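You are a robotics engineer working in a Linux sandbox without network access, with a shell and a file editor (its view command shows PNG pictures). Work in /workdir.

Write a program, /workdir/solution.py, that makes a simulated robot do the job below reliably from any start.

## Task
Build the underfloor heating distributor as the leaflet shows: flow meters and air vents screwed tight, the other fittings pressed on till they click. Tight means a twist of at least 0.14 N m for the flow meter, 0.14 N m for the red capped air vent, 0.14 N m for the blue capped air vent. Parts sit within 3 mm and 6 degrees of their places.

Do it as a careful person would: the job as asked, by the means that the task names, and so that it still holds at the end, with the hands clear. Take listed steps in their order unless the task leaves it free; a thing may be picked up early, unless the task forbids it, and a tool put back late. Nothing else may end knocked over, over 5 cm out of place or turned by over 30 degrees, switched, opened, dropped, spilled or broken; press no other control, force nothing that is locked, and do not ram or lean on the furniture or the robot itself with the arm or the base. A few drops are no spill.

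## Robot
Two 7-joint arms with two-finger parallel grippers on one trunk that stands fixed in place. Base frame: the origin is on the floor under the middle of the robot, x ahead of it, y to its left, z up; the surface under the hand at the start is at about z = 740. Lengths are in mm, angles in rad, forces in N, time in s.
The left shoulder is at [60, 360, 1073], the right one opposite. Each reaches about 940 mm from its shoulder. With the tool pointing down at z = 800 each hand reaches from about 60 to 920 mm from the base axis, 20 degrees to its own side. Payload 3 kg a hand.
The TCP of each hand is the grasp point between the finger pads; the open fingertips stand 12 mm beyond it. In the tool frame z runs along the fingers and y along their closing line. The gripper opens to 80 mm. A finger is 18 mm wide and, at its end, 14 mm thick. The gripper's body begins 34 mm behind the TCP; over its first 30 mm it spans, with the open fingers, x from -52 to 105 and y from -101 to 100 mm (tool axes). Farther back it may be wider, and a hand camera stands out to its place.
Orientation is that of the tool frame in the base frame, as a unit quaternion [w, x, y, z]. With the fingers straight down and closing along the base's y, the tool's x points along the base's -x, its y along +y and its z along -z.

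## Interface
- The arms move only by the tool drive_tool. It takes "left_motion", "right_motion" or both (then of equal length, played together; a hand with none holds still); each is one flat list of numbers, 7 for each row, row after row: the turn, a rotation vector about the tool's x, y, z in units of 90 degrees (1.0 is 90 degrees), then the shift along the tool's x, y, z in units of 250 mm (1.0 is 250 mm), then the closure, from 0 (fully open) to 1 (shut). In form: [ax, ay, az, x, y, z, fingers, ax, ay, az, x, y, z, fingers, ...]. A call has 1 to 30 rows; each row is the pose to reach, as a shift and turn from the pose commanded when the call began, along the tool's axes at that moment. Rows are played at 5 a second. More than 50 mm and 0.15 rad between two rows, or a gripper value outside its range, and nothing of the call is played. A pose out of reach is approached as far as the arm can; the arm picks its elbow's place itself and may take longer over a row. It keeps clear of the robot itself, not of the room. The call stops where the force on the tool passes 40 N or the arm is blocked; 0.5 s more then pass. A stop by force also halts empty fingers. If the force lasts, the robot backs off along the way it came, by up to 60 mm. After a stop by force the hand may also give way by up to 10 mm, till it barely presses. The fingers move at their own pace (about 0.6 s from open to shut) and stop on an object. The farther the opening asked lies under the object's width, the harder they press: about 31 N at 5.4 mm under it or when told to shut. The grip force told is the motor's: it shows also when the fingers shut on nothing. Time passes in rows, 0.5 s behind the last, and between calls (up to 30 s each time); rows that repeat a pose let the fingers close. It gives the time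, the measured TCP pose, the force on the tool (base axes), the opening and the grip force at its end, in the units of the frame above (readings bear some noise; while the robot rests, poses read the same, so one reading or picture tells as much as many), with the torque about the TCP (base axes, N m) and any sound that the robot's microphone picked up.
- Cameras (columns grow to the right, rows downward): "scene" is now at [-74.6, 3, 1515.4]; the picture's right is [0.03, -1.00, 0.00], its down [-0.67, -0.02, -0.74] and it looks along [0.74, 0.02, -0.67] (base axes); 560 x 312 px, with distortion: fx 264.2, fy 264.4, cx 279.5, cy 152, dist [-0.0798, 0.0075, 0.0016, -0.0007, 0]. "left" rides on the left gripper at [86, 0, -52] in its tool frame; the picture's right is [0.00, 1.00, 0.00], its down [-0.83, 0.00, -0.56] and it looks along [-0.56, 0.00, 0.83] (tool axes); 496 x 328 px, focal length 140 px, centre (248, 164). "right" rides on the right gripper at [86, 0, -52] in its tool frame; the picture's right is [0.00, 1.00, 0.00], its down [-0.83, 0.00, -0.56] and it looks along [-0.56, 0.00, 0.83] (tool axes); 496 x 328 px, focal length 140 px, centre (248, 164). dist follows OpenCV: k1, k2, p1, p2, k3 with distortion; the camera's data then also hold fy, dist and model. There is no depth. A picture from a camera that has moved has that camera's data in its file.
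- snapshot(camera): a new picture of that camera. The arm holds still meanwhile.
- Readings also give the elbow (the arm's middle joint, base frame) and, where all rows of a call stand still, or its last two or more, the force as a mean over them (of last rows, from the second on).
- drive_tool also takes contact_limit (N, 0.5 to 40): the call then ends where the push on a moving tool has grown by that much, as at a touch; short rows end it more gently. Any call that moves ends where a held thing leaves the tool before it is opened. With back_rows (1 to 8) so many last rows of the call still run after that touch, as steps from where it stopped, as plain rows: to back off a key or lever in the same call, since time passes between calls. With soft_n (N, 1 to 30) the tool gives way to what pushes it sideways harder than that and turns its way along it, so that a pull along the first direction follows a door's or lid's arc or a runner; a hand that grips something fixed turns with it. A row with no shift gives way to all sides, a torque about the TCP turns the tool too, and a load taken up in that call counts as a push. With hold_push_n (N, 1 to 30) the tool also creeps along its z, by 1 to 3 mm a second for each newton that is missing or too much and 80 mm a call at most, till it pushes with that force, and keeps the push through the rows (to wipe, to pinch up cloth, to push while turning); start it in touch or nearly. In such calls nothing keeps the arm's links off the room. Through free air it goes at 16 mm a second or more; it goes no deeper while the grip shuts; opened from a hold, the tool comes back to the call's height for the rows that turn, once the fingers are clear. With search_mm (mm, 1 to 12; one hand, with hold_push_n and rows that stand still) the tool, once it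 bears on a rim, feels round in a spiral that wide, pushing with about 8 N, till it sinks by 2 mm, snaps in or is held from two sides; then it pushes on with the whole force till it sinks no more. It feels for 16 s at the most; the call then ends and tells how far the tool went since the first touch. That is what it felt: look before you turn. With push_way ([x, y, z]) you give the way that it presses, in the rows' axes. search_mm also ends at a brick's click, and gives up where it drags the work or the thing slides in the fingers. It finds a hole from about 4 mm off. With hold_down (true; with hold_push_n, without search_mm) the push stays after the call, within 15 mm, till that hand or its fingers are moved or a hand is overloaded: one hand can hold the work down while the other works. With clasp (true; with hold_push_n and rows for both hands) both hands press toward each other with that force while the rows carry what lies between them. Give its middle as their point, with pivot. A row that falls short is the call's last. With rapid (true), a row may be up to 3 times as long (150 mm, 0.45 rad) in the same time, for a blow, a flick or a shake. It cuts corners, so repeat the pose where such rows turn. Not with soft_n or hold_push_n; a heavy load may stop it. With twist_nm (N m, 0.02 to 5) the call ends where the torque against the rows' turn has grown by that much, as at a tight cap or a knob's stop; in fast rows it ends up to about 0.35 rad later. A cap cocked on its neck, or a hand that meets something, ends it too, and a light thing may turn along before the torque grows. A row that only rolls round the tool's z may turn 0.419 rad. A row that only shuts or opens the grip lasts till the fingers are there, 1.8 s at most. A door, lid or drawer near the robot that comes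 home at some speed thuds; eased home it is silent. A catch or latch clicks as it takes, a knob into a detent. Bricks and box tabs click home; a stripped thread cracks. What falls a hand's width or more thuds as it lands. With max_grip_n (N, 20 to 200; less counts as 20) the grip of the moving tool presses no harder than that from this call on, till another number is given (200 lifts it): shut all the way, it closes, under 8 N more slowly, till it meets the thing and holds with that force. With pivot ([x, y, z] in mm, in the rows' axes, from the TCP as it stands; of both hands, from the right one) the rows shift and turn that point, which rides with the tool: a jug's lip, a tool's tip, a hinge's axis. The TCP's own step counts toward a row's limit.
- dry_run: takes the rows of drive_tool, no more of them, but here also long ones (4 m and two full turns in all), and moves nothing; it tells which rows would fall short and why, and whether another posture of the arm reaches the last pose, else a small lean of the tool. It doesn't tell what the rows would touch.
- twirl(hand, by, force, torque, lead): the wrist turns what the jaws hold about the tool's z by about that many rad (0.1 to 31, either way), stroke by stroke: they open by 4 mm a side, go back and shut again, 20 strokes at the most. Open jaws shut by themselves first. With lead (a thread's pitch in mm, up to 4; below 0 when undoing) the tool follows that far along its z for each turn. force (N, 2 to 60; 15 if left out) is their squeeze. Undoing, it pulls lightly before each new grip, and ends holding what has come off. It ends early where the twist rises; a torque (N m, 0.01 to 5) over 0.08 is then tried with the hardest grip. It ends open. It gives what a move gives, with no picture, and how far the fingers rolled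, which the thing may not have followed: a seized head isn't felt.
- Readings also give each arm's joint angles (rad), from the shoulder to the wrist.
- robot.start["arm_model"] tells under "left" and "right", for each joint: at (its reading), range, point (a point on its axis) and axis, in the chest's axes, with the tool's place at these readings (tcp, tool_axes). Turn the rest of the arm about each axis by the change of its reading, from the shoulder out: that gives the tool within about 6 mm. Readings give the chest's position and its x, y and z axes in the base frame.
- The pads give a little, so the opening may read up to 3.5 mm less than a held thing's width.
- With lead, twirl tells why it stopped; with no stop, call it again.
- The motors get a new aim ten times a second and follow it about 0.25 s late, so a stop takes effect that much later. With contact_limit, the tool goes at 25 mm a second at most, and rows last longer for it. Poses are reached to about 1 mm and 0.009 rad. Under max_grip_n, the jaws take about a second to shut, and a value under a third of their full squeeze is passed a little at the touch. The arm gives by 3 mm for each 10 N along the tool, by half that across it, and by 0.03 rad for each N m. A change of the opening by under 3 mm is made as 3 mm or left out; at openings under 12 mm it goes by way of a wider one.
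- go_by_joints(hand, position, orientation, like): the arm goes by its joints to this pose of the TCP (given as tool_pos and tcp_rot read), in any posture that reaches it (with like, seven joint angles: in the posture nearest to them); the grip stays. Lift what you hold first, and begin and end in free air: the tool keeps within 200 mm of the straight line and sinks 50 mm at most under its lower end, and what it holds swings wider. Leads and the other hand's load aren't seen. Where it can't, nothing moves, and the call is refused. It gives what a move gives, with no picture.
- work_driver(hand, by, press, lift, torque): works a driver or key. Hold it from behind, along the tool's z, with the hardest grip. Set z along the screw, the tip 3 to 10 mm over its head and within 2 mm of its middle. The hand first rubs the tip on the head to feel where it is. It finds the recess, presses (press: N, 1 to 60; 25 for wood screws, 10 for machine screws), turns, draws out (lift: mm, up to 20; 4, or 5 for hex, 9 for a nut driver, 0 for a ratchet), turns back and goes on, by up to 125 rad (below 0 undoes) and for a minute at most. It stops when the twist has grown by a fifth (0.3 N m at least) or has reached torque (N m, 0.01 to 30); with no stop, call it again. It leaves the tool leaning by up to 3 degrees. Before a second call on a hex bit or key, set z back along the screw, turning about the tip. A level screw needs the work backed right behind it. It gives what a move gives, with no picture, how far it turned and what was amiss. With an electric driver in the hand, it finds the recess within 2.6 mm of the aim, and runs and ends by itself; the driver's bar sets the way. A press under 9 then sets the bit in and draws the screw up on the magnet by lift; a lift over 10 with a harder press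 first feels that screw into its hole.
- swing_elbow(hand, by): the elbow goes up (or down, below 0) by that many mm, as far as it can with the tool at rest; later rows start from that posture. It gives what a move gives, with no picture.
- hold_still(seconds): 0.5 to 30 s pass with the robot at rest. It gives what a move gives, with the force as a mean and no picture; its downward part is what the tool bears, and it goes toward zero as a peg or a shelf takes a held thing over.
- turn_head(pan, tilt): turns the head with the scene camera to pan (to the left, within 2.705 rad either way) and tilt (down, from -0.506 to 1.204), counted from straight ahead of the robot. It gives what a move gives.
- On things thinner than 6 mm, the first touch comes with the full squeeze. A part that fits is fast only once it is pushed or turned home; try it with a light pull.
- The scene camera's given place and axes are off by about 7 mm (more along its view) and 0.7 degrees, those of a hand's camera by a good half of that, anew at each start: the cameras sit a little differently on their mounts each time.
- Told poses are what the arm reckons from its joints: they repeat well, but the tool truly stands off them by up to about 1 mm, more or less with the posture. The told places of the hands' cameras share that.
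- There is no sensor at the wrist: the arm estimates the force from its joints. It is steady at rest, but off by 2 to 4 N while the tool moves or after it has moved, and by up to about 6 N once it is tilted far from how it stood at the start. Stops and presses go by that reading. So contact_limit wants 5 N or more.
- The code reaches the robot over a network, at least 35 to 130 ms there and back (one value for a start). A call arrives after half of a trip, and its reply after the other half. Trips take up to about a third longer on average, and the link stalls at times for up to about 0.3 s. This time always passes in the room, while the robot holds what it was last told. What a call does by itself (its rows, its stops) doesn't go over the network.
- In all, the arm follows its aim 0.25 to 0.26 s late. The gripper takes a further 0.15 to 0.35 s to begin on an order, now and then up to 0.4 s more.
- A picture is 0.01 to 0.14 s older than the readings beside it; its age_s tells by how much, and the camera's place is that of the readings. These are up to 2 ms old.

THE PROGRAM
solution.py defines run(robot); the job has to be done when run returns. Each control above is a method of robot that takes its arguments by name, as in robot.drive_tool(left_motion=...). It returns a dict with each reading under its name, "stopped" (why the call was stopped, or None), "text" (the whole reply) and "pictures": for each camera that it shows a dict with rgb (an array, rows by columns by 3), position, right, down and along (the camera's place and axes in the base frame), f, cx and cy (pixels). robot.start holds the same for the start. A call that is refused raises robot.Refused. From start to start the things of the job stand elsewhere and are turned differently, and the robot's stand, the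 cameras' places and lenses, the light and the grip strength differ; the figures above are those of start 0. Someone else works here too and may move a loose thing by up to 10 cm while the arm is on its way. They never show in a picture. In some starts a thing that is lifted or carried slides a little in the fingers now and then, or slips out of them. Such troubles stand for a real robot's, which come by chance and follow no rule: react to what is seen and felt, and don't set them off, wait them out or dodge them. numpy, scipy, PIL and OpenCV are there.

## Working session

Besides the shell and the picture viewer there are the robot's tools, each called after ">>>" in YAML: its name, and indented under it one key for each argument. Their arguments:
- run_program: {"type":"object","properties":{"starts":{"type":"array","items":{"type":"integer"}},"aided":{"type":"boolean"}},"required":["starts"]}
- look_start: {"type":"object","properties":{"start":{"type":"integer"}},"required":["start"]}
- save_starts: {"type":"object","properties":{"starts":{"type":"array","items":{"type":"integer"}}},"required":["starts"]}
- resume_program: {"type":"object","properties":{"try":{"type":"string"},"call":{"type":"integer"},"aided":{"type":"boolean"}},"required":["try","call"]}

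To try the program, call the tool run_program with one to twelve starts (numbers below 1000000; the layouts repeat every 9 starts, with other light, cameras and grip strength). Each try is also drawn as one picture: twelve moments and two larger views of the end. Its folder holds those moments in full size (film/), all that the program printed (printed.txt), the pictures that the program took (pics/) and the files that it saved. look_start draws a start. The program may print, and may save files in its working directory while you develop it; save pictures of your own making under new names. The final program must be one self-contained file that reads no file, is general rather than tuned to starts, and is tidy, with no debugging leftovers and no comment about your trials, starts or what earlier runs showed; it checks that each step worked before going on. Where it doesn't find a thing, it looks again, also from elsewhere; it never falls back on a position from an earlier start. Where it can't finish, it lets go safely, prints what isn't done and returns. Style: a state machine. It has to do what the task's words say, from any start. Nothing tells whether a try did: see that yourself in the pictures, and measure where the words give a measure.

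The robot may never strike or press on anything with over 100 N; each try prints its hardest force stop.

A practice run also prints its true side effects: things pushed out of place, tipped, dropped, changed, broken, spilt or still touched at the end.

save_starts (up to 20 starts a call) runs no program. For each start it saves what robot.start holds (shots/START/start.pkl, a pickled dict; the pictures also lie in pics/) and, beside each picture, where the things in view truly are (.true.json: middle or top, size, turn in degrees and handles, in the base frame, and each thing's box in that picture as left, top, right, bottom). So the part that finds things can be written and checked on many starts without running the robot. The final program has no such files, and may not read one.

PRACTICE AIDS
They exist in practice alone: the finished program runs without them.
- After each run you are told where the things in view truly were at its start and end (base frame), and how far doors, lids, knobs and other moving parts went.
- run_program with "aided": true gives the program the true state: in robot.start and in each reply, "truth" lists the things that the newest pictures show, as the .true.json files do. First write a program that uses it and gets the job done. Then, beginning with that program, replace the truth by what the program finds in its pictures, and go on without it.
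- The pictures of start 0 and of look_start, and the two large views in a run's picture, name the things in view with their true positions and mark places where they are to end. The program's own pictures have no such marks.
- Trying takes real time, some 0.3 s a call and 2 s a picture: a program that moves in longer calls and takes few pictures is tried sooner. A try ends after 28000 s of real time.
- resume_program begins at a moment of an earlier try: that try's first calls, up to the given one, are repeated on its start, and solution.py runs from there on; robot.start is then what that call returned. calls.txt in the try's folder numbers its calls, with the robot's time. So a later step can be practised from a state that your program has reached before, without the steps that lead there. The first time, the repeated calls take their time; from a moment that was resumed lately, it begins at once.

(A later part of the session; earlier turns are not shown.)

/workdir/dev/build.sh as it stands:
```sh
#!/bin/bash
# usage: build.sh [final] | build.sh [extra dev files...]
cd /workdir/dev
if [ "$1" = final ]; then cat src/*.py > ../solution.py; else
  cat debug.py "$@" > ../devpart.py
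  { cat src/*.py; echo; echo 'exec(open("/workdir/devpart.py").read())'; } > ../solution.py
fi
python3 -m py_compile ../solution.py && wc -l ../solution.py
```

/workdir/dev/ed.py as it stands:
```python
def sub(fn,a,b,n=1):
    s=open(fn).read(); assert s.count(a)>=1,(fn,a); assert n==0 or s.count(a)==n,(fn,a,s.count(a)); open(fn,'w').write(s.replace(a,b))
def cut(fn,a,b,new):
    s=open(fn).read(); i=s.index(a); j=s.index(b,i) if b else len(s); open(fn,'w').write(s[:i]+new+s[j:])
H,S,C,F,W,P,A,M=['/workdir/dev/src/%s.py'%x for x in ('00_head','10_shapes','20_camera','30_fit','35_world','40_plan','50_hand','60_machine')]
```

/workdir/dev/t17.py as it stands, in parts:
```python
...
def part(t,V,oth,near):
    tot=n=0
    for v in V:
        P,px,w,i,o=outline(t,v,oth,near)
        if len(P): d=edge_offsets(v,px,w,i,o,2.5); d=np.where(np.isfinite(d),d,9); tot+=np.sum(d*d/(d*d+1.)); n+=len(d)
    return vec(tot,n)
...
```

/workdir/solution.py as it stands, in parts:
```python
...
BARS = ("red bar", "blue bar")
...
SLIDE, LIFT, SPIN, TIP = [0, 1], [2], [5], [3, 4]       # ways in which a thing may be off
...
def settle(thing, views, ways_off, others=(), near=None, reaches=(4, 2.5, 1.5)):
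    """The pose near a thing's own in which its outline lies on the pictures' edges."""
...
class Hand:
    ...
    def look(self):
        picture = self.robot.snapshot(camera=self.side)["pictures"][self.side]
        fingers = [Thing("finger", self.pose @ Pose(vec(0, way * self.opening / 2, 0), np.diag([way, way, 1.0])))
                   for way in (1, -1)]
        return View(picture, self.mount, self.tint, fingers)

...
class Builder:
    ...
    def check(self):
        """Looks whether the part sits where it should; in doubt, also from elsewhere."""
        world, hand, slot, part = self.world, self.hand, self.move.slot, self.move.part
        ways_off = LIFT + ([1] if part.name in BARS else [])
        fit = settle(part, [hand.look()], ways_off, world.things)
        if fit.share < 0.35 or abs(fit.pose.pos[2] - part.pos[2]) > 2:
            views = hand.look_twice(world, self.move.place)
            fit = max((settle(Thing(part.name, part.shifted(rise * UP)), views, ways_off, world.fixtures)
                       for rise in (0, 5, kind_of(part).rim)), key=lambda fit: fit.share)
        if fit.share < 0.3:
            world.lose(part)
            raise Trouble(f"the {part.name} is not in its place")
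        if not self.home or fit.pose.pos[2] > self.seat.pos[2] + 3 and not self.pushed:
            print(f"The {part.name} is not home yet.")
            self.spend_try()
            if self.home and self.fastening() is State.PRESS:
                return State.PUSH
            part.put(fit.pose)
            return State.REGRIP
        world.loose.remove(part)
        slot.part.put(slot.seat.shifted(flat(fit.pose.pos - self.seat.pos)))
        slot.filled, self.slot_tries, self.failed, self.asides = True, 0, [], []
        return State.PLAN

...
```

```bash
cd /workdir/dev; cat src/20_camera.py src/30_fit.py
```

```text
# ---------------------------------------------------------------- pictures

GRIPPER_ROW = 282
TABLE_HUE = vec(0.15, 0, -0.21)         # logarithms of the table's red, green and blue under white light


class View:
    """A picture of a hand's camera, with the place that it was taken from."""

    def __init__(self, picture, mount, tint, fingers):
        self.tint, self.fingers = tint, fingers
        self.rgb, self.focal = np.ascontiguousarray(picture["rgb"]), picture["f"]
        self.centre = vec(picture["cx"], picture["cy"]) - 0.5
        axes = np.c_[picture["right"], picture["down"], picture["along"]]
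        self.told = vec(*picture["position"]), Rotation.from_matrix(axes).as_matrix()
        self.correct(mount)

    def correct(self, mount):
        """Applies the shift and twist by which the camera sits off its told place."""
        pos, rot = self.told
        self.pos = pos + rot @ mount[:3]
        self.rot = rot @ about(mount[3:])

    def project(self, points):
        """The pixels of these points, and their depths."""
        local = (points - self.pos) @ self.rot
        return local[..., :2] / np.maximum(local[..., 2:], 5.0) * self.focal + self.centre, local[..., 2]

    def rays(self, pixels):
        plane = (pixels - self.centre) / self.focal
        return unit(np.concatenate([plane, np.ones_like(plane[..., :1])], -1) @ self.rot.T)

    def meet(self, pixels, height):
        rays = self.rays(pixels)
        return self.pos + rays * ((height - self.pos[2]) / rays[..., 2])[..., None]

    def within(self, pixels, border=2):
        """Whether pixels lie in the picture, off the gripper's body that fills its last rows."""
        return ((pixels > border) & (pixels < vec(self.rgb.shape[1] - 1, GRIPPER_ROW) - border)).all(-1)

    @cached_property
    def colours(self):
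        """How much each pixel looks red, blue, white, black and brass; lightness counts against the wood nearby."""
        rgb = np.log(self.rgb + np.float32(4)) - self.tint
        u, v, light = rgb[..., 0] - rgb[..., 1], rgb[..., 2] - rgb[..., 1], rgb.max(2)
        wood = ramp(u - v, 0.18, 0.28) * ramp(u, 0.45, 0.3) * ramp(v, -0.6, -0.45)
        wood[GRIPPER_ROW:] = 0
        around = np.median(light[:180:3, ::3])
        for size in (101, 41):
            total, weight = (cv2.blur(cv2.blur(layer, (size, size)), (size, size)) for layer in (wood * light, wood))
            around = (total + 0.1 * around) / (weight + 0.1)
        light, warmth = light - around, u - v
        return np.array([ramp(u, 0.35, 0.65) * ramp(v, -0.7, -0.4), ramp(warmth, -0.35, -0.75),
                         ramp(abs(warmth), 0.24, 0.1) * ramp(light, -0.45, -0.15),
                         ramp(light + 1.2 * np.minimum(warmth, 0.6), -0.15, -0.55)
                         * np.interp(warmth, (-0.5, -0.25, 0.7, 1.0), (0, 1, 1, 0)),
                         ramp(v, -0.35, -0.6) * ramp(u, 0.75, 0.5), 0 * u, 0 * u], np.float32)

    def cover(self, things, colour):
        """Which pixels the pieces of one colour of these things fill."""
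        mask = np.zeros(self.rgb.shape[:2], np.uint8)
        for thing in things:
            for solid in thing.shape.solids:
                if solid.colour == colour:
                    pixels, depths = self.project(thing.place(solid.corners))
                    if depths.max() > 5:
                        cv2.fillConvexPoly(mask, cv2.convexHull(np.int32(pixels * 8)), 1, shift=3)
        return cv2.dilate(mask, np.ones((5, 5))) > 0

    def behold(self, things, pixels):
        """The distance, colour and number of the solid that each pixel would show, of these things."""
        rays = self.rays(pixels)
        nearest, colours, solids = np.full(len(rays), np.inf), np.full(len(rays), WOOD), np.full(len(rays), -1)
        for number, thing in enumerate(things):
            aimed = np.flatnonzero(np.linalg.norm(np.cross(rays, thing.middle - self.pos), axis=1) < thing.shape.radius)
            if len(aimed):
                depths, which = thing.cast(self.pos, rays[aimed])
                nearer = depths < nearest[aimed]
                aimed, which = aimed[nearer], which[nearer]
                nearest[aimed], colours[aimed] = depths[nearer], thing.shape.colours[which]
                solids[aimed] = which + 100 * number
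        return nearest, colours, solids


def colour_cast(views, table):
    """What a camera adds to the logarithms of red, green and blue, judged by the bare front of the table."""
    spots = np.dstack(np.meshgrid(np.arange(480, 640, 8), np.arange(-300, 300, 8), table)).reshape(-1, 3)
    samples = []
    for view in views:
        pixels, depths = view.project(spots)
        columns, rows = np.int32(pixels[view.within(pixels) & (depths > 15)]).T
        samples.append(np.log(view.rgb[rows, columns] + np.float32(4)))
    samples = np.vstack(samples)
    return np.float32(np.median(samples - samples[:, 1:2], 0) - TABLE_HUE)


def peak(patch):
    """Where the highest point of a 3 x 3 patch of samples lies, counted from its middle."""
    slope = vec(patch[2, 1] - patch[0, 1], patch[1, 2] - patch[1, 0]) / 2
    mixed = (patch[2, 2] + patch[0, 0] - patch[2, 0] - patch[0, 2]) / 4
    bend = np.diag([patch[2, 1] + patch[0, 1], patch[1, 2] + patch[1, 0]]) - 2 * patch[1, 1] * np.eye(2)
    return -np.linalg.lstsq(bend + mixed * (1 - np.eye(2)), slope, rcond=None)[0]


def table_map(view, grid):
    """The table's grain as seen from above, and the mm per pixel where it can be used."""
    pixels, depths = view.project(grid)
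    u, v = np.float32(pixels).transpose(2, 0, 1)
    rgb = cv2.remap(view.rgb, u, v, cv2.INTER_CUBIC).astype(np.float32) + 8
    coarseness = 1 / (np.minimum(*(np.hypot(np.gradient(u, axis=k), np.gradient(v, axis=k)) for k in (0, 1))) + 1e-6)
    good = (depths > 20) & (u > 3) & (u < view.rgb.shape[1] - 4) & (v > 3) & (v < 200) & (coarseness < 3)
    red, green, blue = rgb.transpose(2, 0, 1)
    things = (blue > 1.15 * red) | (green < 0.58 * red) | (rgb.max(2) < 60) | (blue < 0.33 * red)
    good &= cv2.dilate(np.uint8(things), np.ones((11, 11))) == 0
    grain = cv2.GaussianBlur(np.log(blue), (0, 0), 1.3) - cv2.GaussianBlur(np.log(blue), (0, 0), 6)
    return grain, np.where(cv2.erode(np.uint8(good), np.ones((33, 33))) > 0, coarseness, np.inf)


def table_marks(views, grid, slack, half=14):
    """Marks on the table that several views show, as rows of mark, view, pixel and weight."""
    grains, coarseness = map(np.array, zip(*(table_map(view, grid) for view in views)))
    sharpest = coarseness.argmin(0)
    strength = np.take_along_axis(np.array([cv2.cornerMinEigenVal(g, 15) for g in grains]), sharpest[None], 0)[0]
    strength[np.isfinite(coarseness).sum(0) < 2] = 0
    wide = half + slack
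    strength[:wide], strength[-wide:], strength[:, :wide], strength[:, -wide:] = 0, 0, 0, 0
    spots = np.argwhere((strength == cv2.dilate(strength, np.ones((21, 21)))) & (strength > 0))
    rows = []
    for mark, (i, j) in enumerate(sorted(spots, key=lambda s: -strength[s[0], s[1]])[:150]):
        patch = grains[sharpest[i, j], i - half:i + half + 1, j - half:j + half + 1]
        sightings = []
        for k in np.flatnonzero(np.isfinite(coarseness[:, i, j])):
            match = cv2.matchTemplate(grains[k, i - wide:i + wide + 1, j - wide:j + wide + 1], patch,
                                      cv2.TM_CCOEFF_NORMED)
            a, b = np.unravel_index(match.argmax(), match.shape)
            if match[a, b] > 0.75 and min(a, b) > 0 and max(a, b) < 2 * slack:
                shift = vec(a, b) - slack + np.clip(peak(match[a - 1:a + 2, b - 1:b + 2]), -1, 1)
                pixel = views[k].project(grid[i, j] + flat(shift))[0]
                sightings.append((mark, k, *pixel, 1 / (0.3 + 0.3 * coarseness[k, i, j])))
        if len(sightings) > 1:
            rows += sightings
    return np.array(rows).reshape(-1, 5)


def calibrate(views, table, rough):
    """The mount with which a camera's views agree on the table's marks; in the rough pass, also the table's height."""
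    middle = np.mean([view.pos for view in views], 0).round()
    xs, ys = np.meshgrid(middle[0] + np.arange(-220, 280), middle[1] + np.arange(-300, 320), indexing="ij")
    rows = table_marks(views, np.dstack([xs, ys, np.full(xs.shape, table)]), 12 if rough else 4)
    if len(rows) < 60:
        raise Trouble("too few marks on the table to calibrate a camera")
    marks, weights = np.unique(rows[:, 0], return_inverse=True)[1], rows[:, 4]

    def scatter(values):
        places = np.zeros((len(rows), 3))
        for k, view in enumerate(views):
            view.correct(values[:6])
            places[rows[:, 1] == k] = view.meet(rows[rows[:, 1] == k, 2:4], table + values[6:].sum())
        means = np.c_[[np.bincount(marks, places[:, k] * weights ** 2) for k in (0, 1)]].T
        means /= np.bincount(marks, weights ** 2)[:, None]
        return ((places[:, :2] - means[marks]) * weights[:, None]).ravel()

    best = least_squares(scatter, np.zeros(7 if rough else 6), loss="cauchy", f_scale=0.7).x
    if np.median(np.abs(scatter(best))) > 1:
        raise Trouble("the views of the table do not agree")
    return best[:6], table + best[6:].sum()


# ---------------------------------------------------------------- finding things in pictures

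SLIDE, LIFT, SPIN, TIP = [0, 1], [2], [5], [3, 4]       # ways in which a thing may be off
FREE = SLIDE + LIFT + TIP + SPIN


def outline(thing, view, others, near=None):
    """Points on a thing's visible colour edges: places, pixels, outward ways, colours within and without."""
    eye = (view.pos - thing.pos) @ thing.rot
    pieces = []
    for k, solid in enumerate(thing.shape.solids):
        front = solid.normals @ eye > solid.levels
        edges = solid.edges[front[solid.edges[:, 2]] != front[solid.edges[:, 3]]]
        a, b = solid.corners[edges[:, 0]], solid.corners[edges[:, 1]]
        counts = np.ceil(np.linalg.norm(b - a, axis=1) / 3).astype(int)
        edge = np.repeat(np.arange(len(a)), counts)
        share = (np.arange(len(edge)) - (np.cumsum(counts) - counts)[edge] + 0.5) / counts[edge]
        points = a[edge] + share[:, None] * (b - a)[edge]
        pieces.append(np.c_[points, points + 0.05 * unit(b - a)[edge],
                            points + 0.01 * (points - solid.corners.mean(0)), np.full(len(edge), k)])
    pieces = np.vstack(pieces)
    points, owner = thing.place(pieces[:, :3]), pieces[:, 9].astype(int)
    pixels, depths = view.project(points)
    keep = (depths > 15) & view.within(pixels, 4)
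    if near is not None:
        keep &= np.linalg.norm(points - near[0], axis=1) < near[1]
    pieces, points, owner, pixels = pieces[keep], points[keep], owner[keep], pixels[keep]
    along, away = (view.project(thing.place(pieces[:, k:k + 3]))[0] - pixels for k in (3, 6))
    ways = unit(along[:, ::-1] * [1, -1] + 1e-12)
    ways *= np.sign(np.sum(ways * away, 1))[:, None]
    scene = [thing, *others, *view.fingers]
    _, inner, solids = view.behold(scene, pixels - ways)
    behind, outer, _ = view.behold(scene, pixels + 1.2 * ways)
    keep = (solids == owner) & (behind > np.linalg.norm(points - view.pos, axis=1) - 4)
    keep &= (inner != outer) & (np.minimum(inner, outer) < GREY)
    return points[keep], pixels[keep], ways[keep], inner[keep], outer[keep]


def edge_offsets(view, pixels, ways, inner, outer, reach):
    """How far along their ways the picture's edges lie from these pixels; NaN where there is none."""
    steps = np.arange(-reach - 2, reach + 2.1, 0.5)
    u, v = np.float32(pixels[:, None] + steps[None, :, None] * ways[:, None]).transpose(2, 0, 1)
    rgb = cv2.remap(view.rgb, u, v, cv2.INTER_CUBIC, borderMode=cv2.BORDER_REPLICATE).astype(np.float32)
    looks = np.array([cv2.remap(colour, u, v, cv2.INTER_LINEAR) for colour in view.colours])
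    index = np.arange(len(pixels))
    sides = looks[inner, index] - looks[outer, index]
    contrast = ramp(sides[:, :-6] - sides[:, 6:], 0.1, 0.5)
    response = np.linalg.norm(rgb[:, 4:-2] - rgb[:, 2:-4], axis=2) * contrast
    best = response[:, 1:-1].argmax(1) + 1
    before, top, after = (response[index, best + k] for k in (-1, 0, 1))
    offsets = steps[best + 3] + 0.25 * (after - before) / np.maximum(2 * top - before - after, 1e-3)
    return np.where((top > 6) & (top >= before) & (top >= after), offsets, np.nan)


@dataclass
class Fit:
    """A thing's pose in pictures; how many points of its outline they should show, and the share that they do."""
    pose: Pose
    points: int
    share: float


def settle(thing, views, ways_off, others=(), near=None, reaches=(4, 2.5, 1.5)):
    """The pose near a thing's own in which its outline lies on the pictures' edges."""
    others = [t for t in others if t is not thing]
    pivot = thing.middle if near is None else near[0]
    basis = np.eye(6)[ways_off] if np.ndim(ways_off) == 1 else np.array(ways_off)
    for reach in reaches:
        slopes, offsets = [np.zeros((0, len(basis)))], [np.zeros(0)]
        for view in views:
            points, pixels, ways, inner, outer = outline(thing, view, others, near)
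            if len(points):
                shifts = basis[:, None, :3] + np.cross(np.radians(basis[:, None, 3:]), points - pivot)
                slopes.append(np.sum((view.project(points + 0.1 * shifts)[0] - pixels) * ways, 2).T * 10)
                offsets.append(edge_offsets(view, pixels, ways, inner, outer, reach))
        slopes, offsets = np.vstack(slopes), np.concatenate(offsets)
        found = np.isfinite(offsets)
        slopes, misses, step = slopes[found], offsets[found], np.zeros(len(basis))
        for scale in (reach, reach / 2, 0.7, 0.5, 0.5):
            weights = 1 / (1 + ((misses - slopes @ step) / scale) ** 2)
            step = np.linalg.solve(slopes.T * weights @ slopes + 0.3 * np.eye(len(basis)), slopes.T * weights @ misses)
        shift, twist = np.split(step @ basis, 2)
        thing = Thing(thing.name, thing.turned(about(twist), pivot).shifted(shift))
    return Fit(thing, len(offsets), np.sum(abs(misses - slopes @ step) < 1) / max(len(offsets), 1))


class Search:
    """Looks in some views for things that explain colours which the known things leave unexplained."""

    def __init__(self, views, known):
        self.views, self.known, self.rng = views, [], np.random.default_rng(0)
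        self.votes = []
        for view in views:
            colours = view.colours.copy()
            for colour in (WHITE, BLACK):       # wide stretches of these are the room
                colours[colour] *= ramp(cv2.blur(colours[colour], (81, 81)), 0.7, 0.45)
            votes = 2 * colours - 1
            votes[:, view.cover(view.fingers, GREY)] = 0
            self.votes.append(votes)
        self.explain(known)

    def explain(self, things):
        """Where known things are, their colours count for nothing and other colours may be hidden."""
        self.known += things
        for view, votes in zip(self.views, self.votes):
            for colour in range(WOOD):
                mask = view.cover(things, colour)
                votes[:, mask] = np.maximum(votes[:, mask], 0)
                for shown in (WHITE, BLACK) if colour == GREY else (colour,):
                    votes[shown, mask] = 0

    def likeness(self, name, places, rots):
        """From about -1 to 1: how well the views show a thing's colours in each of these poses."""
        points, normals, colours = SHAPES[name].skin
        credit = 0.5 * (name in BARS)       # lettering and glare break up a bar's colours
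        turned = np.float32(rots).transpose(0, 2, 1)
        points, normals = np.float32(places)[:, None] + points @ turned, normals @ turned
        total, weight = 0, 1
        for view, votes in zip(self.views, self.votes):
            sight = points - np.float32(view.pos)
            local = sight @ np.float32(view.rot)
            pixels = local[..., :2] * (view.focal / np.maximum(local[..., 2:], 5)) + np.float32(view.centre + 0.5)
            seen = view.within(pixels) & (local[..., 2] > 15)
            facing = np.maximum(-np.einsum("hnk,hnk->hn", normals, sight), 0)
            nearness = np.minimum(250 / np.linalg.norm(sight[:, 0], axis=1), 1) ** 2
            weights = facing * seen * (nearness / (facing.sum(1) + 1e-3))[:, None]
            columns, rows = np.int32(pixels * seen[..., None]).transpose(2, 0, 1)
            total, weight = total + (weights * (votes[colours, rows, columns] + credit)).sum(1), weight + weights.sum(1)
        return total / weight

    def guesses(self, shape, rots, floors):
        """Places where the shape, so turned and lying on such floors, would cover a pixel of its colour."""
        points, _, colours = shape.skin
        chosen, source = (self.rng.integers(count, size=len(rots)) for count in (len(points), len(self.views)))
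        offsets = np.einsum("hij,hj->hi", rots, points[chosen])
        heights = floors - (rots[:, 2] @ shape.corners.T).min(1) + offsets[:, 2]
        places = np.full(offsets.shape, np.nan)
        for k, (view, votes) in enumerate(zip(self.views, self.votes)):
            for colour in set(colours):
                pixels = np.argwhere(votes[colour] > 0.3)[:, ::-1]
                pixels = pixels[view.rays(pixels)[:, 2] < -0.2]
                mine = (source == k) & (colours[chosen] == colour)
                if len(pixels):
                    places[mine] = view.meet(self.rng.choice(pixels, mine.sum()), heights[mine]) - offsets[mine]
        return places

    def find(self, name, rots, floors, allowed, ways_off):
        """The best pose of a thing, grown from guesses with these turns, and its likeness."""
        shape, hard = SHAPES[name], ways_off is FREE or name in BARS
        places = self.guesses(shape, rots, floors)
        kept = np.flatnonzero(allowed(places + rots @ shape.middle))[:8000 if hard else 1200]
        if not len(kept):
            return None, -1.0
        places, rots = places[kept], rots[kept]
        scores = self.likeness(name, places, rots)
        spread = np.zeros(6)
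        spread[ways_off] = np.r_[np.ones(3), np.full(3, 80 / shape.radius)][ways_off]
        for size in (10, 8, 6) * (name in BARS) + ((6, 5, 4, 3, 2, 1.5, 1) if hard else (5, 3, 1.5)):
            best = np.argsort(-scores)[:40 if hard else 20]
            steps = self.rng.normal(size=(len(best), 20, 6)) * size * spread
            steps[:, 0] = 0
            steps, parents = steps.reshape(-1, 6), np.repeat(best, 20)
            middles = places[parents] + rots[parents] @ shape.middle + steps[:, :3]
            rots = about(steps[:, 3:]) @ rots[parents]
            places = middles - rots @ shape.middle
            scores = self.likeness(name, places, rots) - ~allowed(middles)
            if size > 2:            # each line of descent keeps its best, so that none is crowded out early
                winners = scores.reshape(-1, 20).argmax(1) + 20 * np.arange(len(best))
                places, rots, scores = places[winners], rots[winners], scores[winners]
        best = scores.argmax()
        return Thing(name, Pose(places[best], rots[best])), float(scores[best])

    def resting(self, name, tilt, floor, allowed, yaws=(0, 360)):
        rots = turn("z", self.rng.uniform(*yaws, size=(8000, 1))) @ turn("y" if name in BARS else "x", tilt)
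        return self.find(name, rots, floor, allowed, SLIDE + SPIN)

    def fallen(self, name, floors, allowed, yaw):
        if name in BARS:        # a bar may lie on any side, but not steeply
            rots = turn("ZXY", self.rng.normal((yaw, 0, 0), (13, 14, 200), size=(30000, 3)))
        else:
            rots = Rotation.from_quat(self.rng.normal(size=(30000, 4))).as_matrix()
        return self.find(name, rots, self.rng.choice(floors, len(rots)), allowed, FREE)
```

```bash
cd /workdir/dev; cat > e_tmp.py <<'EOF'
from ed import *
sub(M,'''        ways_off = LIFT + ([1] if part.name in BARS else [])
        fit = settle(part, [hand.look()], ways_off, world.things)
''','''        fit = settle(part, [hand.look()], LIFT + (ALONG if part.name in BARS else []), world.things)
''')
sub(M,"views, ways_off, world.fixtures)","views, SLIDE + LIFT, world.fixtures)")
sub(F,"SLIDE, LIFT, SPIN, TIP = [0, 1], [2], [5], [3, 4]       # ways","SLIDE, ALONG, LIFT, SPIN, TIP = [0, 1], [1], [2], [5], [3, 4]       # ways")
EOF
python3 e_tmp.py; ./build.sh final; awk 'length>120' ../solution.py; python3 -m pyflakes ../solution.py 2>&1 | head; rm -rf src_044; cp -r src src_044; tail -5 ../solution.py
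```

```text
2002 ../solution.py
python3.13: No module named pyflakes
        return State.PLAN


def run(robot):
    Builder(robot).run()
```

>>> run_program:
  starts: [120,121,122,123,124,125,126,127,128,129]

```text
start 120: the program ran to its end; ended at 1744 s after 751 calls; force stops 0; side effects: none; picture: runs/044_start120/film.png
truly, at the start (base frame, mm): red banded manifold bar middle [930.0, 358.0, 778.0], turned -90.0 degrees; blue banded manifold bar middle [930.0, -167.0, 778.0], turned -90.0 degrees; bar clamp middle [603.0, 346.0, 747.0], turned -96.0 degrees; bar clamp middle [620.0, 509.0, 747.0], turned -128.0 degrees; bar clamp middle [670.0, -271.0, 747.0], turned -117.0 degrees; bar clamp middle [586.0, -233.0, 747.0], turned -111.0 degrees; flow meter middle [779.0, 283.0, 769.0], turned -128.0 degrees; flow meter middle [859.0, 424.0, 769.0], turned -93.0 degrees; flow meter middle [857.0, 493.0, 769.0], turned -92.0 degrees; valve actuator middle [824.0, -140.0, 765.0], turned -105.0 degrees; valve actuator middle [764.0, -112.0, 765.0], turned -85.0 degrees; valve actuator middle [833.0, -207.0, 765.0], turned -116.0 degrees; red capped air vent middle [822.0, 215.0, 764.0], turned -112.0 degrees; blue capped air vent middle [692.0, -182.0, 764.0], turned -65.0 degrees; red dial thermometer middle [700.0, 392.0, 751.0], turned -84.0 degrees; blue dial thermometer middle [758.0, -223.0, 751.0], turned -123.0 degrees
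truly, at the end (base frame, mm): red banded manifold bar middle [806.0, 98.0, 820.0], turned -90.0 degrees; blue banded manifold bar middle [710.0, 99.0, 792.0], turned -90.0 degrees; bar clamp middle [710.0, 163.0, 820.0], turned -90.0 degrees; bar clamp middle [806.0, 163.0, 848.0], turned -89.0 degrees; bar clamp middle [806.0, -13.0, 848.0], turned 90.0 degrees; bar clamp middle [710.0, -13.0, 820.0], turned -90.0 degrees; flow meter middle [806.0, 27.0, 870.0], turned -127.0 degrees; flow meter middle [806.0, 75.0, 870.0], turned -103.0 degrees; flow meter middle [806.0, 123.0, 870.0], turned -82.0 degrees; valve actuator middle [710.0, 76.0, 838.0], turned -106.0 degrees; valve actuator middle [710.0, 124.0, 838.0], turned -107.0 degrees; valve actuator middle [710.0, 28.0, 838.0], turned -118.0 degrees; red capped air vent middle [806.0, -55.0, 865.0], turned -153.0 degrees; blue capped air vent middle [710.0, -54.0, 837.0], turned -59.0 degrees; red dial thermometer middle [806.0, 201.0, 851.0], turned -32.0 degrees; blue dial thermometer middle [710.0, 202.0, 823.0], turned -132.0 degrees
CARRY: the red vent slipped out of the fingers
INSERT: the red vent does not go into its place
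RECOVER: the red vent slipped out of the fingers
CARRY: the red thermometer slipped out of the fingers
The distributor is built.

start 121: the program ran to its end; ended at 1374 s after 601 calls; force stops 0; side effects: none; picture: runs/044_start121/film.png
truly, at the start (base frame, mm): red banded manifold bar middle [930.0, 258.0, 778.0], turned -90.0 degrees; blue banded manifold bar middle [930.0, -267.0, 778.0], turned -90.0 degrees; bar clamp middle [693.0, 241.0, 747.0], turned -122.0 degrees; bar clamp middle [655.0, 434.0, 747.0], turned -52.0 degrees; bar clamp middle [579.0, -348.0, 747.0], turned -97.0 degrees; bar clamp middle [748.0, -493.0, 747.0], turned -92.0 degrees; flow meter middle [774.0, 130.0, 769.0], turned -94.0 degrees; flow meter middle [799.0, 226.0, 769.0], turned -103.0 degrees; flow meter middle [836.0, 350.0, 769.0], turned -71.0 degrees; valve actuator middle [775.0, -258.0, 765.0], turned -103.0 degrees; valve actuator middle [839.0, -257.0, 765.0], turned -92.0 degrees; valve actuator middle [860.0, -363.0, 765.0], turned -75.0 degrees; red capped air vent middle [718.0, 168.0, 764.0], turned -60.0 degrees; blue capped air vent middle [753.0, -177.0, 764.0], turned -114.0 degrees; red dial thermometer middle [705.0, 305.0, 751.0], turned -86.0 degrees; blue dial thermometer middle [698.0, -322.0, 751.0], turned -120.0 degrees
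truly, at the end (base frame, mm): red banded manifold bar middle [806.0, -1.0, 820.0], turned -90.0 degrees; blue banded manifold bar middle [710.0, -1.0, 792.0], turned -90.0 degrees; bar clamp middle [806.0, 63.0, 848.0], turned -90.0 degrees; bar clamp middle [710.0, 63.0, 820.0], turned -90.0 degrees; bar clamp middle [806.0, -113.0, 848.0], turned -90.0 degrees; bar clamp middle [710.0, -113.0, 820.0], turned -90.0 degrees; flow meter middle [806.0, -73.0, 870.0], turned -85.0 degrees; flow meter middle [806.0, -25.0, 870.0], turned -87.0 degrees; flow meter middle [806.0, 23.0, 870.0], turned -76.0 degrees; valve actuator middle [710.0, -73.0, 838.0], turned -87.0 degrees; valve actuator middle [710.0, -25.0, 838.0], turned -98.0 degrees; valve actuator middle [710.0, 23.0, 838.0], turned -117.0 degrees; red capped air vent middle [806.0, -155.0, 865.0], turned -56.0 degrees; blue capped air vent middle [710.0, -155.0, 837.0], turned -105.0 degrees; red dial thermometer middle [806.0, 101.0, 851.0], turned -122.0 degrees; blue dial thermometer middle [710.0, 101.0, 823.0], turned -91.0 degrees
CARRY: the actuator slipped out of the fingers
The distributor is built.

start 122: the program ran to its end; ended at 1462 s after 628 calls; force stops 0; side effects: none; picture: runs/044_start122/film.png
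truly, at the start (base frame, mm): red banded manifold bar middle [930.0, 258.0, 778.0], turned -90.0 degrees; blue banded manifold bar middle [930.0, -267.0, 778.0], turned -90.0 degrees; bar clamp middle [742.0, 324.0, 747.0], turned -109.0 degrees; bar clamp middle [566.0, 419.0, 747.0], turned -61.0 degrees; bar clamp middle [783.0, -399.0, 747.0], turned -89.0 degrees; bar clamp middle [701.0, -395.0, 747.0], turned -80.0 degrees; flow meter middle [790.0, 252.0, 769.0], turned -107.0 degrees; flow meter middle [730.0, 264.0, 769.0], turned -115.0 degrees; flow meter middle [844.0, 387.0, 769.0], turned -98.0 degrees; valve actuator middle [825.0, -209.0, 765.0], turned -83.0 degrees; valve actuator middle [855.0, -295.0, 765.0], turned -77.0 degrees; valve actuator middle [848.0, -357.0, 765.0], turned -98.0 degrees; red capped air vent middle [770.0, 170.0, 764.0], turned -123.0 degrees; blue capped air vent middle [702.0, -276.0, 764.0], turned -104.0 degrees; red dial thermometer middle [824.0, 323.0, 751.0], turned -114.0 degrees; blue dial thermometer middle [639.0, -331.0, 751.0], turned -110.0 degrees
truly, at the end (base frame, mm): red banded manifold bar middle [806.0, -1.0, 820.0], turned -90.0 degrees; blue banded manifold bar middle [710.0, -1.0, 792.0], turned -90.0 degrees; bar clamp middle [710.0, 63.0, 820.0], turned -90.0 degrees; bar clamp middle [806.0, 63.0, 848.0], turned -90.0 degrees; bar clamp middle [806.0, -113.0, 848.0], turned -90.0 degrees; bar clamp middle [710.0, -113.0, 820.0], turned -90.0 degrees; flow meter middle [806.0, -72.0, 870.0], turned -101.0 degrees; flow meter middle [806.0, -24.0, 870.0], turned -120.0 degrees; flow meter middle [806.0, 24.0, 870.0], turned -102.0 degrees; valve actuator middle [710.0, 24.0, 838.0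], turned 143.0 degrees; valve actuator middle [710.0, -24.0, 838.0], turned -74.0 degrees; valve actuator middle [710.0, -72.0, 838.0], turned -68.0 degrees; red capped air vent middle [806.0, -154.0, 865.0], turned -122.0 degrees; blue capped air vent middle [710.0, -154.0, 837.0], turned -92.0 degrees; red dial thermometer middle [806.0, 102.0, 851.0], turned -142.0 degrees; blue dial thermometer middle [710.0, 102.0, 823.0], turned -90.0 degrees
The distributor is built.

start 123: the program ran to its end; ended at 1355 s after 568 calls; force stops 0; side effects: none; picture: runs/044_start123/film.png
truly, at the start (base frame, mm): red banded manifold bar middle [930.0, 258.0, 778.0], turned -90.0 degrees; blue banded manifold bar middle [930.0, -267.0, 778.0], turned -90.0 degrees; bar clamp middle [764.0, 291.0, 747.0], turned -62.0 degrees; bar clamp middle [582.0, 432.0, 747.0], turned -127.0 degrees; bar clamp middle [580.0, -295.0, 747.0], turned -69.0 degrees; bar clamp middle [578.0, -406.0, 747.0], turned -124.0 degrees; flow meter middle [767.0, 219.0, 769.0], turned -110.0 degrees; flow meter middle [858.0, 240.0, 769.0], turned -117.0 degrees; flow meter middle [834.0, 345.0, 769.0], turned -95.0 degrees; valve actuator middle [845.0, -200.0, 765.0], turned -102.0 degrees; valve actuator middle [851.0, -265.0, 765.0], turned -65.0 degrees; valve actuator middle [845.0, -428.0, 765.0], turned -97.0 degrees; red capped air vent middle [638.0, 108.0, 764.0], turned -112.0 degrees; blue capped air vent middle [686.0, -231.0, 764.0], turned -82.0 degrees; red dial thermometer middle [683.0, 310.0, 751.0], turned -118.0 degrees; blue dial thermometer middle [801.0, -346.0, 751.0], turned -85.0 degrees
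truly, at the end (base frame, mm): red banded manifold bar middle [806.0, -2.0, 820.0], turned -90.0 degrees; blue banded manifold bar middle [710.0, -1.0, 792.0], turned -90.0 degrees; bar clamp middle [710.0, 63.0, 820.0], turned -90.0 degrees; bar clamp middle [806.0, 63.0, 848.0], turned -90.0 degrees; bar clamp middle [806.0, -113.0, 848.0], turned -90.0 degrees; bar clamp middle [710.0, -113.0, 820.0], turned -90.0 degrees; flow meter middle [806.0, -25.0, 870.0], turned -102.0 degrees; flow meter middle [806.0, -73.0, 870.0], turned -123.0 degrees; flow meter middle [806.0, 23.0, 870.0], turned -105.0 degrees; valve actuator middle [710.0, 24.0, 838.0], turned 109.0 degrees; valve actuator middle [710.0, -24.0, 838.0], turned -71.0 degrees; valve actuator middle [710.0, -72.0, 838.0], turned -70.0 degrees; red capped air vent middle [806.0, -155.0, 865.0], turned -112.0 degrees; blue capped air vent middle [710.0, -154.0, 837.0], turned -67.0 degrees; red dial thermometer middle [806.0, 101.0, 851.0], turned -153.0 degrees; blue dial thermometer middle [710.0, 102.0, 823.0], turned -57.0 degrees
The distributor is built.

start 124: the program ran to its end; ended at 1435 s after 606 calls; force stops 0; side effects: none; picture: runs/044_start124/film.png
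truly, at the start (base frame, mm): red banded manifold bar middle [930.0, 258.0, 778.0], turned -90.0 degrees; blue banded manifold bar middle [930.0, -267.0, 778.0], turned -90.0 degrees; bar clamp middle [678.0, 255.0, 747.0], turned -105.0 degrees; bar clamp middle [561.0, 316.0, 747.0], turned -100.0 degrees; bar clamp middle [664.0, -356.0, 747.0], turned -87.0 degrees; bar clamp middle [692.0, -464.0, 747.0], turned -107.0 degrees; flow meter middle [785.0, 197.0, 769.0], turned -87.0 degrees; flow meter middle [839.0, 266.0, 769.0], turned -88.0 degrees; flow meter middle [837.0, 429.0, 769.0], turned -113.0 degrees; valve actuator middle [832.0, -167.0, 765.0], turned -94.0 degrees; valve actuator middle [732.0, -240.0, 765.0], turned -126.0 degrees; valve actuator middle [844.0, -259.0, 765.0], turned -117.0 degrees; red capped air vent middle [726.0, 188.0, 764.0], turned -122.0 degrees; blue capped air vent middle [662.0, -228.0, 764.0], turned -115.0 degrees; red dial thermometer middle [781.0, 316.0, 751.0], turned -105.0 degrees; blue dial thermometer middle [777.0, -330.0, 751.0], turned -106.0 degrees
truly, at the end (base frame, mm): red banded manifold bar middle [806.0, -1.0, 820.0], turned -90.0 degrees; blue banded manifold bar middle [710.0, -1.0, 792.0], turned -90.0 degrees; bar clamp middle [806.0, 63.0, 848.0], turned -90.0 degrees; bar clamp middle [710.0, 63.0, 820.0], turned -90.0 degrees; bar clamp middle [806.0, -113.0, 848.0], turned -90.0 degrees; bar clamp middle [710.0, -113.0, 820.0], turned -90.0 degrees; flow meter middle [806.0, -24.0, 870.0], turned -83.0 degrees; flow meter middle [806.0, -72.0, 870.0], turned -88.0 degrees; flow meter middle [806.0, 24.0, 870.0], turned -115.0 degrees; valve actuator middle [710.0, -24.0, 838.0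], turned -111.0 degrees; valve actuator middle [710.0, -72.0, 838.0], turned -124.0 degrees; valve actuator middle [710.0, 24.0, 838.0], turned -114.0 degrees; red capped air vent middle [805.0, -154.0, 865.0], turned -120.0 degrees; blue capped air vent middle [710.0, -154.0, 837.0], turned -106.0 degrees; red dial thermometer middle [807.0, 102.0, 851.0], turned -148.0 degrees; blue dial thermometer middle [710.0, 102.0, 823.0], turned -85.0 degrees
The distributor is built.

start 125: the program ran to its end; ended at 1551 s after 676 calls; force stops 1, the hardest at 40 N; side effects: none; picture: runs/044_start125/film.png
truly, at the start (base frame, mm): red banded manifold bar middle [930.0, 258.0, 778.0], turned -90.0 degrees; blue banded manifold bar middle [930.0, -267.0, 778.0], turned -90.0 degrees; bar clamp middle [569.0, 224.0, 747.0], turned -102.0 degrees; bar clamp middle [818.0, 460.0, 747.0], turned -93.0 degrees; bar clamp middle [568.0, -323.0, 747.0], turned -70.0 degrees; bar clamp middle [653.0, -423.0, 747.0], turned -96.0 degrees; flow meter middle [818.0, 161.0, 769.0], turned -94.0 degrees; flow meter middle [835.0, 232.0, 769.0], turned -86.0 degrees; flow meter middle [847.0, 401.0, 769.0], turned -98.0 degrees; valve actuator middle [787.0, -183.0, 765.0], turned -91.0 degrees; valve actuator middle [815.0, -255.0, 765.0], turned -72.0 degrees; valve actuator middle [837.0, -432.0, 765.0], turned -69.0 degrees; red capped air vent middle [734.0, 199.0, 764.0], turned -97.0 degrees; blue capped air vent middle [693.0, -244.0, 764.0], turned -90.0 degrees; red dial thermometer middle [854.0, 288.0, 751.0], turned -61.0 degrees; blue dial thermometer middle [772.0, -330.0, 751.0], turned -102.0 degrees
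truly, at the end (base frame, mm): red banded manifold bar middle [806.0, -1.0, 820.0], turned -90.0 degrees; blue banded manifold bar middle [710.0, -1.0, 792.0], turned -90.0 degrees; bar clamp middle [710.0, 63.0, 820.0], turned -90.0 degrees; bar clamp middle [806.0, 63.0, 848.0], turned -90.0 degrees; bar clamp middle [806.0, -113.0, 848.0], turned -90.0 degrees; bar clamp middle [710.0, -113.0, 820.0], turned -90.0 degrees; flow meter middle [806.0, -72.0, 870.0], turned -94.0 degrees; flow meter middle [806.0, -24.0, 870.0], turned -105.0 degrees; flow meter middle [806.0, 24.0, 870.0], turned -93.0 degrees; valve actuator middle [710.0, -73.0, 838.0], turned -94.0 degrees; valve actuator middle [710.0, -25.0, 838.0], turned -69.0 degrees; valve actuator middle [710.0, 23.0, 838.0], turned -118.0 degrees; red capped air vent middle [806.0, -154.0, 865.0], turned -68.0 degrees; blue capped air vent middle [710.0, -155.0, 837.0], turned -70.0 degrees; red dial thermometer middle [807.0, 102.0, 851.0], turned -88.0 degrees; blue dial thermometer middle [711.0, 101.0, 823.0], turned -72.0 degrees
CARRY: the actuator slipped out of the fingers
The distributor is built.

start 126: the program ran to its end; ended at 1429 s after 615 calls; force stops 0; side effects: none; picture: runs/044_start126/film.png
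truly, at the start (base frame, mm): red banded manifold bar middle [930.0, 258.0, 778.0], turned -90.0 degrees; blue banded manifold bar middle [930.0, -267.0, 778.0], turned -90.0 degrees; bar clamp middle [566.0, 288.0, 747.0], turned -123.0 degrees; bar clamp middle [606.0, 342.0, 747.0], turned -94.0 degrees; bar clamp middle [598.0, -376.0, 747.0], turned -52.0 degrees; bar clamp middle [744.0, -388.0, 747.0], turned -95.0 degrees; flow meter middle [729.0, 214.0, 769.0], turned -76.0 degrees; flow meter middle [835.0, 234.0, 769.0], turned -120.0 degrees; flow meter middle [856.0, 337.0, 769.0], turned -126.0 degrees; valve actuator middle [847.0, -238.0, 765.0], turned -81.0 degrees; valve actuator middle [746.0, -205.0, 765.0], turned -112.0 degrees; valve actuator middle [857.0, -348.0, 765.0], turned -60.0 degrees; red capped air vent middle [764.0, 160.0, 764.0], turned -65.0 degrees; blue capped air vent middle [833.0, -167.0, 764.0], turned -117.0 degrees; red dial thermometer middle [730.0, 291.0, 751.0], turned -97.0 degrees; blue dial thermometer middle [734.0, -290.0, 751.0], turned -63.0 degrees
truly, at the end (base frame, mm): red banded manifold bar middle [806.0, -3.0, 820.0], turned -90.0 degrees; blue banded manifold bar middle [710.0, -3.0, 792.0], turned -90.0 degrees; bar clamp middle [710.0, 63.0, 820.0], turned -90.0 degrees; bar clamp middle [806.0, 63.0, 848.0], turned -90.0 degrees; bar clamp middle [710.0, -113.0, 820.0], turned -90.0 degrees; bar clamp middle [806.0, -113.0, 848.0], turned -90.0 degrees; flow meter middle [806.0, -26.0, 870.0], turned -83.0 degrees; flow meter middle [806.0, -74.0, 870.0], turned -117.0 degrees; flow meter middle [806.0, 22.0, 870.0], turned -127.0 degrees; valve actuator middle [710.0, -74.0, 838.0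], turned -85.0 degrees; valve actuator middle [710.0, -26.0, 838.0], turned -152.0 degrees; valve actuator middle [710.0, 22.0, 838.0], turned -102.0 degrees; red capped air vent middle [805.0, -156.0, 865.0], turned -67.0 degrees; blue capped air vent middle [710.0, -156.0, 837.0], turned -124.0 degrees; red dial thermometer middle [807.0, 100.0, 851.0], turned -132.0 degrees; blue dial thermometer middle [710.0, 100.0, 823.0], turned -39.0 degrees
The distributor is built.

start 127: the program ran to its end; ended at 1394 s after 601 calls; force stops 0; side effects: none; picture: runs/044_start127/film.png
truly, at the start (base frame, mm): red banded manifold bar middle [930.0, 258.0, 778.0], turned -90.0 degrees; blue banded manifold bar middle [930.0, -267.0, 778.0], turned -90.0 degrees; bar clamp middle [681.0, 322.0, 747.0], turned -118.0 degrees; bar clamp middle [687.0, 383.0, 747.0], turned -119.0 degrees; bar clamp middle [598.0, -257.0, 747.0], turned -86.0 degrees; bar clamp middle [596.0, -377.0, 747.0], turned -115.0 degrees; flow meter middle [724.0, 259.0, 769.0], turned -112.0 degrees; flow meter middle [860.0, 299.0, 769.0], turned -88.0 degrees; flow meter middle [841.0, 362.0, 769.0], turned -109.0 degrees; valve actuator middle [754.0, -202.0, 765.0], turned -108.0 degrees; valve actuator middle [839.0, -314.0, 765.0], turned -112.0 degrees; valve actuator middle [843.0, -381.0, 765.0], turned -66.0 degrees; red capped air vent middle [841.0, 179.0, 764.0], turned -54.0 degrees; blue capped air vent middle [676.0, -242.0, 764.0], turned -112.0 degrees; red dial thermometer middle [759.0, 330.0, 751.0], turned -90.0 degrees; blue dial thermometer middle [664.0, -300.0, 751.0], turned -83.0 degrees
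truly, at the end (base frame, mm): red banded manifold bar middle [806.0, -1.0, 820.0], turned -90.0 degrees; blue banded manifold bar middle [710.0, -2.0, 792.0], turned -90.0 degrees; bar clamp middle [806.0, 63.0, 848.0], turned -90.0 degrees; bar clamp middle [710.0, 63.0, 820.0], turned -90.0 degrees; bar clamp middle [710.0, -113.0, 820.0], turned -90.0 degrees; bar clamp middle [806.0, -113.0, 848.0], turned -90.0 degrees; flow meter middle [806.0, -24.0, 870.0], turned -112.0 degrees; flow meter middle [806.0, -72.0, 870.0], turned -88.0 degrees; flow meter middle [806.0, 24.0, 870.0], turned -106.0 degrees; valve actuator middle [710.0, -73.0, 838.0], turned -139.0 degrees; valve actuator middle [710.0, -25.0, 838.0], turned -110.0 degrees; valve actuator middle [710.0, 23.0, 838.0], turned -104.0 degrees; red capped air vent middle [806.0, -154.0, 865.0], turned -53.0 degrees; blue capped air vent middle [710.0, -155.0, 837.0], turned -97.0 degrees; red dial thermometer middle [806.0, 102.0, 851.0], turned -122.0 degrees; blue dial thermometer middle [710.0, 101.0, 823.0], turned -61.0 degrees
PUSH: the left arm falls short
The distributor is built.

start 128: the program ran to its end; ended at 1410 s after 609 calls; force stops 0; side effects: none; picture: runs/044_start128/film.png
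truly, at the start (base frame, mm): red banded manifold bar middle [930.0, 258.0, 778.0], turned -90.0 degrees; blue banded manifold bar middle [930.0, -267.0, 778.0], turned -90.0 degrees; bar clamp middle [560.0, 254.0, 747.0], turned -105.0 degrees; bar clamp middle [564.0, 328.0, 747.0], turned -60.0 degrees; bar clamp middle [689.0, -292.0, 747.0], turned -74.0 degrees; bar clamp middle [631.0, -473.0, 747.0], turned -113.0 degrees; flow meter middle [835.0, 139.0, 769.0], turned -78.0 degrees; flow meter middle [849.0, 243.0, 769.0], turned -121.0 degrees; flow meter middle [848.0, 378.0, 769.0], turned -58.0 degrees; valve actuator middle [828.0, -186.0, 765.0], turned -123.0 degrees; valve actuator middle [738.0, -198.0, 765.0], turned -87.0 degrees; valve actuator middle [858.0, -429.0, 765.0], turned -69.0 degrees; red capped air vent middle [755.0, 197.0, 764.0], turned -126.0 degrees; blue capped air vent middle [650.0, -234.0, 764.0], turned -88.0 degrees; red dial thermometer middle [801.0, 320.0, 751.0], turned -81.0 degrees; blue dial thermometer middle [795.0, -263.0, 751.0], turned -126.0 degrees
truly, at the end (base frame, mm): red banded manifold bar middle [806.0, -3.0, 820.0], turned -90.0 degrees; blue banded manifold bar middle [710.0, -3.0, 792.0], turned -90.0 degrees; bar clamp middle [806.0, 63.0, 848.0], turned -90.0 degrees; bar clamp middle [710.0, 63.0, 820.0], turned -90.0 degrees; bar clamp middle [710.0, -113.0, 820.0], turned -90.0 degrees; bar clamp middle [806.0, -113.0, 848.0], turned -90.0 degrees; flow meter middle [806.0, -26.0, 870.0], turned -66.0 degrees; flow meter middle [806.0, -74.0, 870.0], turned -126.0 degrees; flow meter middle [806.0, 22.0, 870.0], turned -62.0 degrees; valve actuator middle [710.0, -26.0, 838.0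], turned -124.0 degrees; valve actuator middle [710.0, -74.0, 838.0], turned -105.0 degrees; valve actuator middle [710.0, 22.0, 838.0], turned -114.0 degrees; red capped air vent middle [807.0, -156.0, 865.0], turned -176.0 degrees; blue capped air vent middle [711.0, -156.0, 837.0], turned -84.0 degrees; red dial thermometer middle [805.0, 100.0, 851.0], turned -120.0 degrees; blue dial thermometer middle [710.0, 100.0, 823.0], turned -103.0 degrees
The distributor is built.

start 129: the program ran to its end; ended at 1386 s after 602 calls; force stops 0; side effects: none; picture: runs/044_start129/film.png
truly, at the start (base frame, mm): red banded manifold bar middle [930.0, 358.0, 778.0], turned -90.0 degrees; blue banded manifold bar middle [930.0, -167.0, 778.0], turned -90.0 degrees; bar clamp middle [603.0, 346.0, 747.0], turned -96.0 degrees; bar clamp middle [620.0, 509.0, 747.0], turned -128.0 degrees; bar clamp middle [670.0, -271.0, 747.0], turned -117.0 degrees; bar clamp middle [586.0, -233.0, 747.0], turned -111.0 degrees; flow meter middle [779.0, 283.0, 769.0], turned -128.0 degrees; flow meter middle [859.0, 424.0, 769.0], turned -93.0 degrees; flow meter middle [857.0, 493.0, 769.0], turned -92.0 degrees; valve actuator middle [824.0, -140.0, 765.0], turned -105.0 degrees; valve actuator middle [764.0, -112.0, 765.0], turned -85.0 degrees; valve actuator middle [833.0, -207.0, 765.0], turned -116.0 degrees; red capped air vent middle [822.0, 215.0, 764.0], turned -112.0 degrees; blue capped air vent middle [692.0, -182.0, 764.0], turned -65.0 degrees; red dial thermometer middle [700.0, 392.0, 751.0], turned -84.0 degrees; blue dial thermometer middle [758.0, -223.0, 751.0], turned -123.0 degrees
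truly, at the end (base frame, mm): red banded manifold bar middle [806.0, 99.0, 820.0], turned -90.0 degrees; blue banded manifold bar middle [710.0, 99.0, 792.0], turned -90.0 degrees; bar clamp middle [710.0, 163.0, 820.0], turned -90.0 degrees; bar clamp middle [806.0, 163.0, 848.0], turned -90.0 degrees; bar clamp middle [806.0, -13.0, 848.0], turned 90.0 degrees; bar clamp middle [710.0, -13.0, 820.0], turned -90.0 degrees; flow meter middle [806.0, 28.0, 870.0], turned -120.0 degrees; flow meter middle [806.0, 76.0, 870.0], turned -95.0 degrees; flow meter middle [806.0, 124.0, 870.0], turned -89.0 degrees; valve actuator middle [710.0, 75.0, 838.0], turned -111.0 degrees; valve actuator middle [710.0, 123.0, 838.0], turned -126.0 degrees; valve actuator middle [710.0, 27.0, 838.0], turned -110.0 degrees; red capped air vent middle [807.0, -54.0, 865.0], turned -113.0 degrees; blue capped air vent middle [711.0, -55.0, 837.0], turned -56.0 degrees; red dial thermometer middle [805.0, 202.0, 851.0], turned -118.0 degrees; blue dial thermometer middle [709.0, 201.0, 823.0], turned -103.0 degrees
The distributor is built.
```

```bash
cd /workdir; ls runs/044_start120 runs/044_start120/pics | head -20; ls runs/044_start120/pics | tail -6; python3 - <<'EOF'
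from PIL import Image, ImageDraw
import glob
W=Image.new('RGB',(496*4,282*5))
for i,s in enumerate(range(120,130)):
    pics=sorted(glob.glob('/workdir/runs/044_start%d/pics/*.png'%s))
    for j,p in enumerate((pics[-2],pics[-1])):
        im=Image.open(p).convert('RGB').crop((0,0,496,282)); ImageDraw.Draw(im).text((4,4),'%d %s'%(s,p.split('/')[-1]),fill=(255,255,0))
        W.paste(im,(496*(2*(i%2)+j),282*(i//2)))
W.save('/workdir/v/wheels.png')
EOF
```

```text
runs/044_start120:
calls.txt
film
film.png
pics
printed.txt
solution.py

runs/044_start120/pics:
000_left.json
000_left.png
000_right.json
000_right.png
000_scene.json
000_scene.png
004_left.json
004_left.png
006_left.json
006_left.png
009_left.json
801_left.json
801_left.png
803_left.json
803_left.png
810_left.json
810_left.png
```

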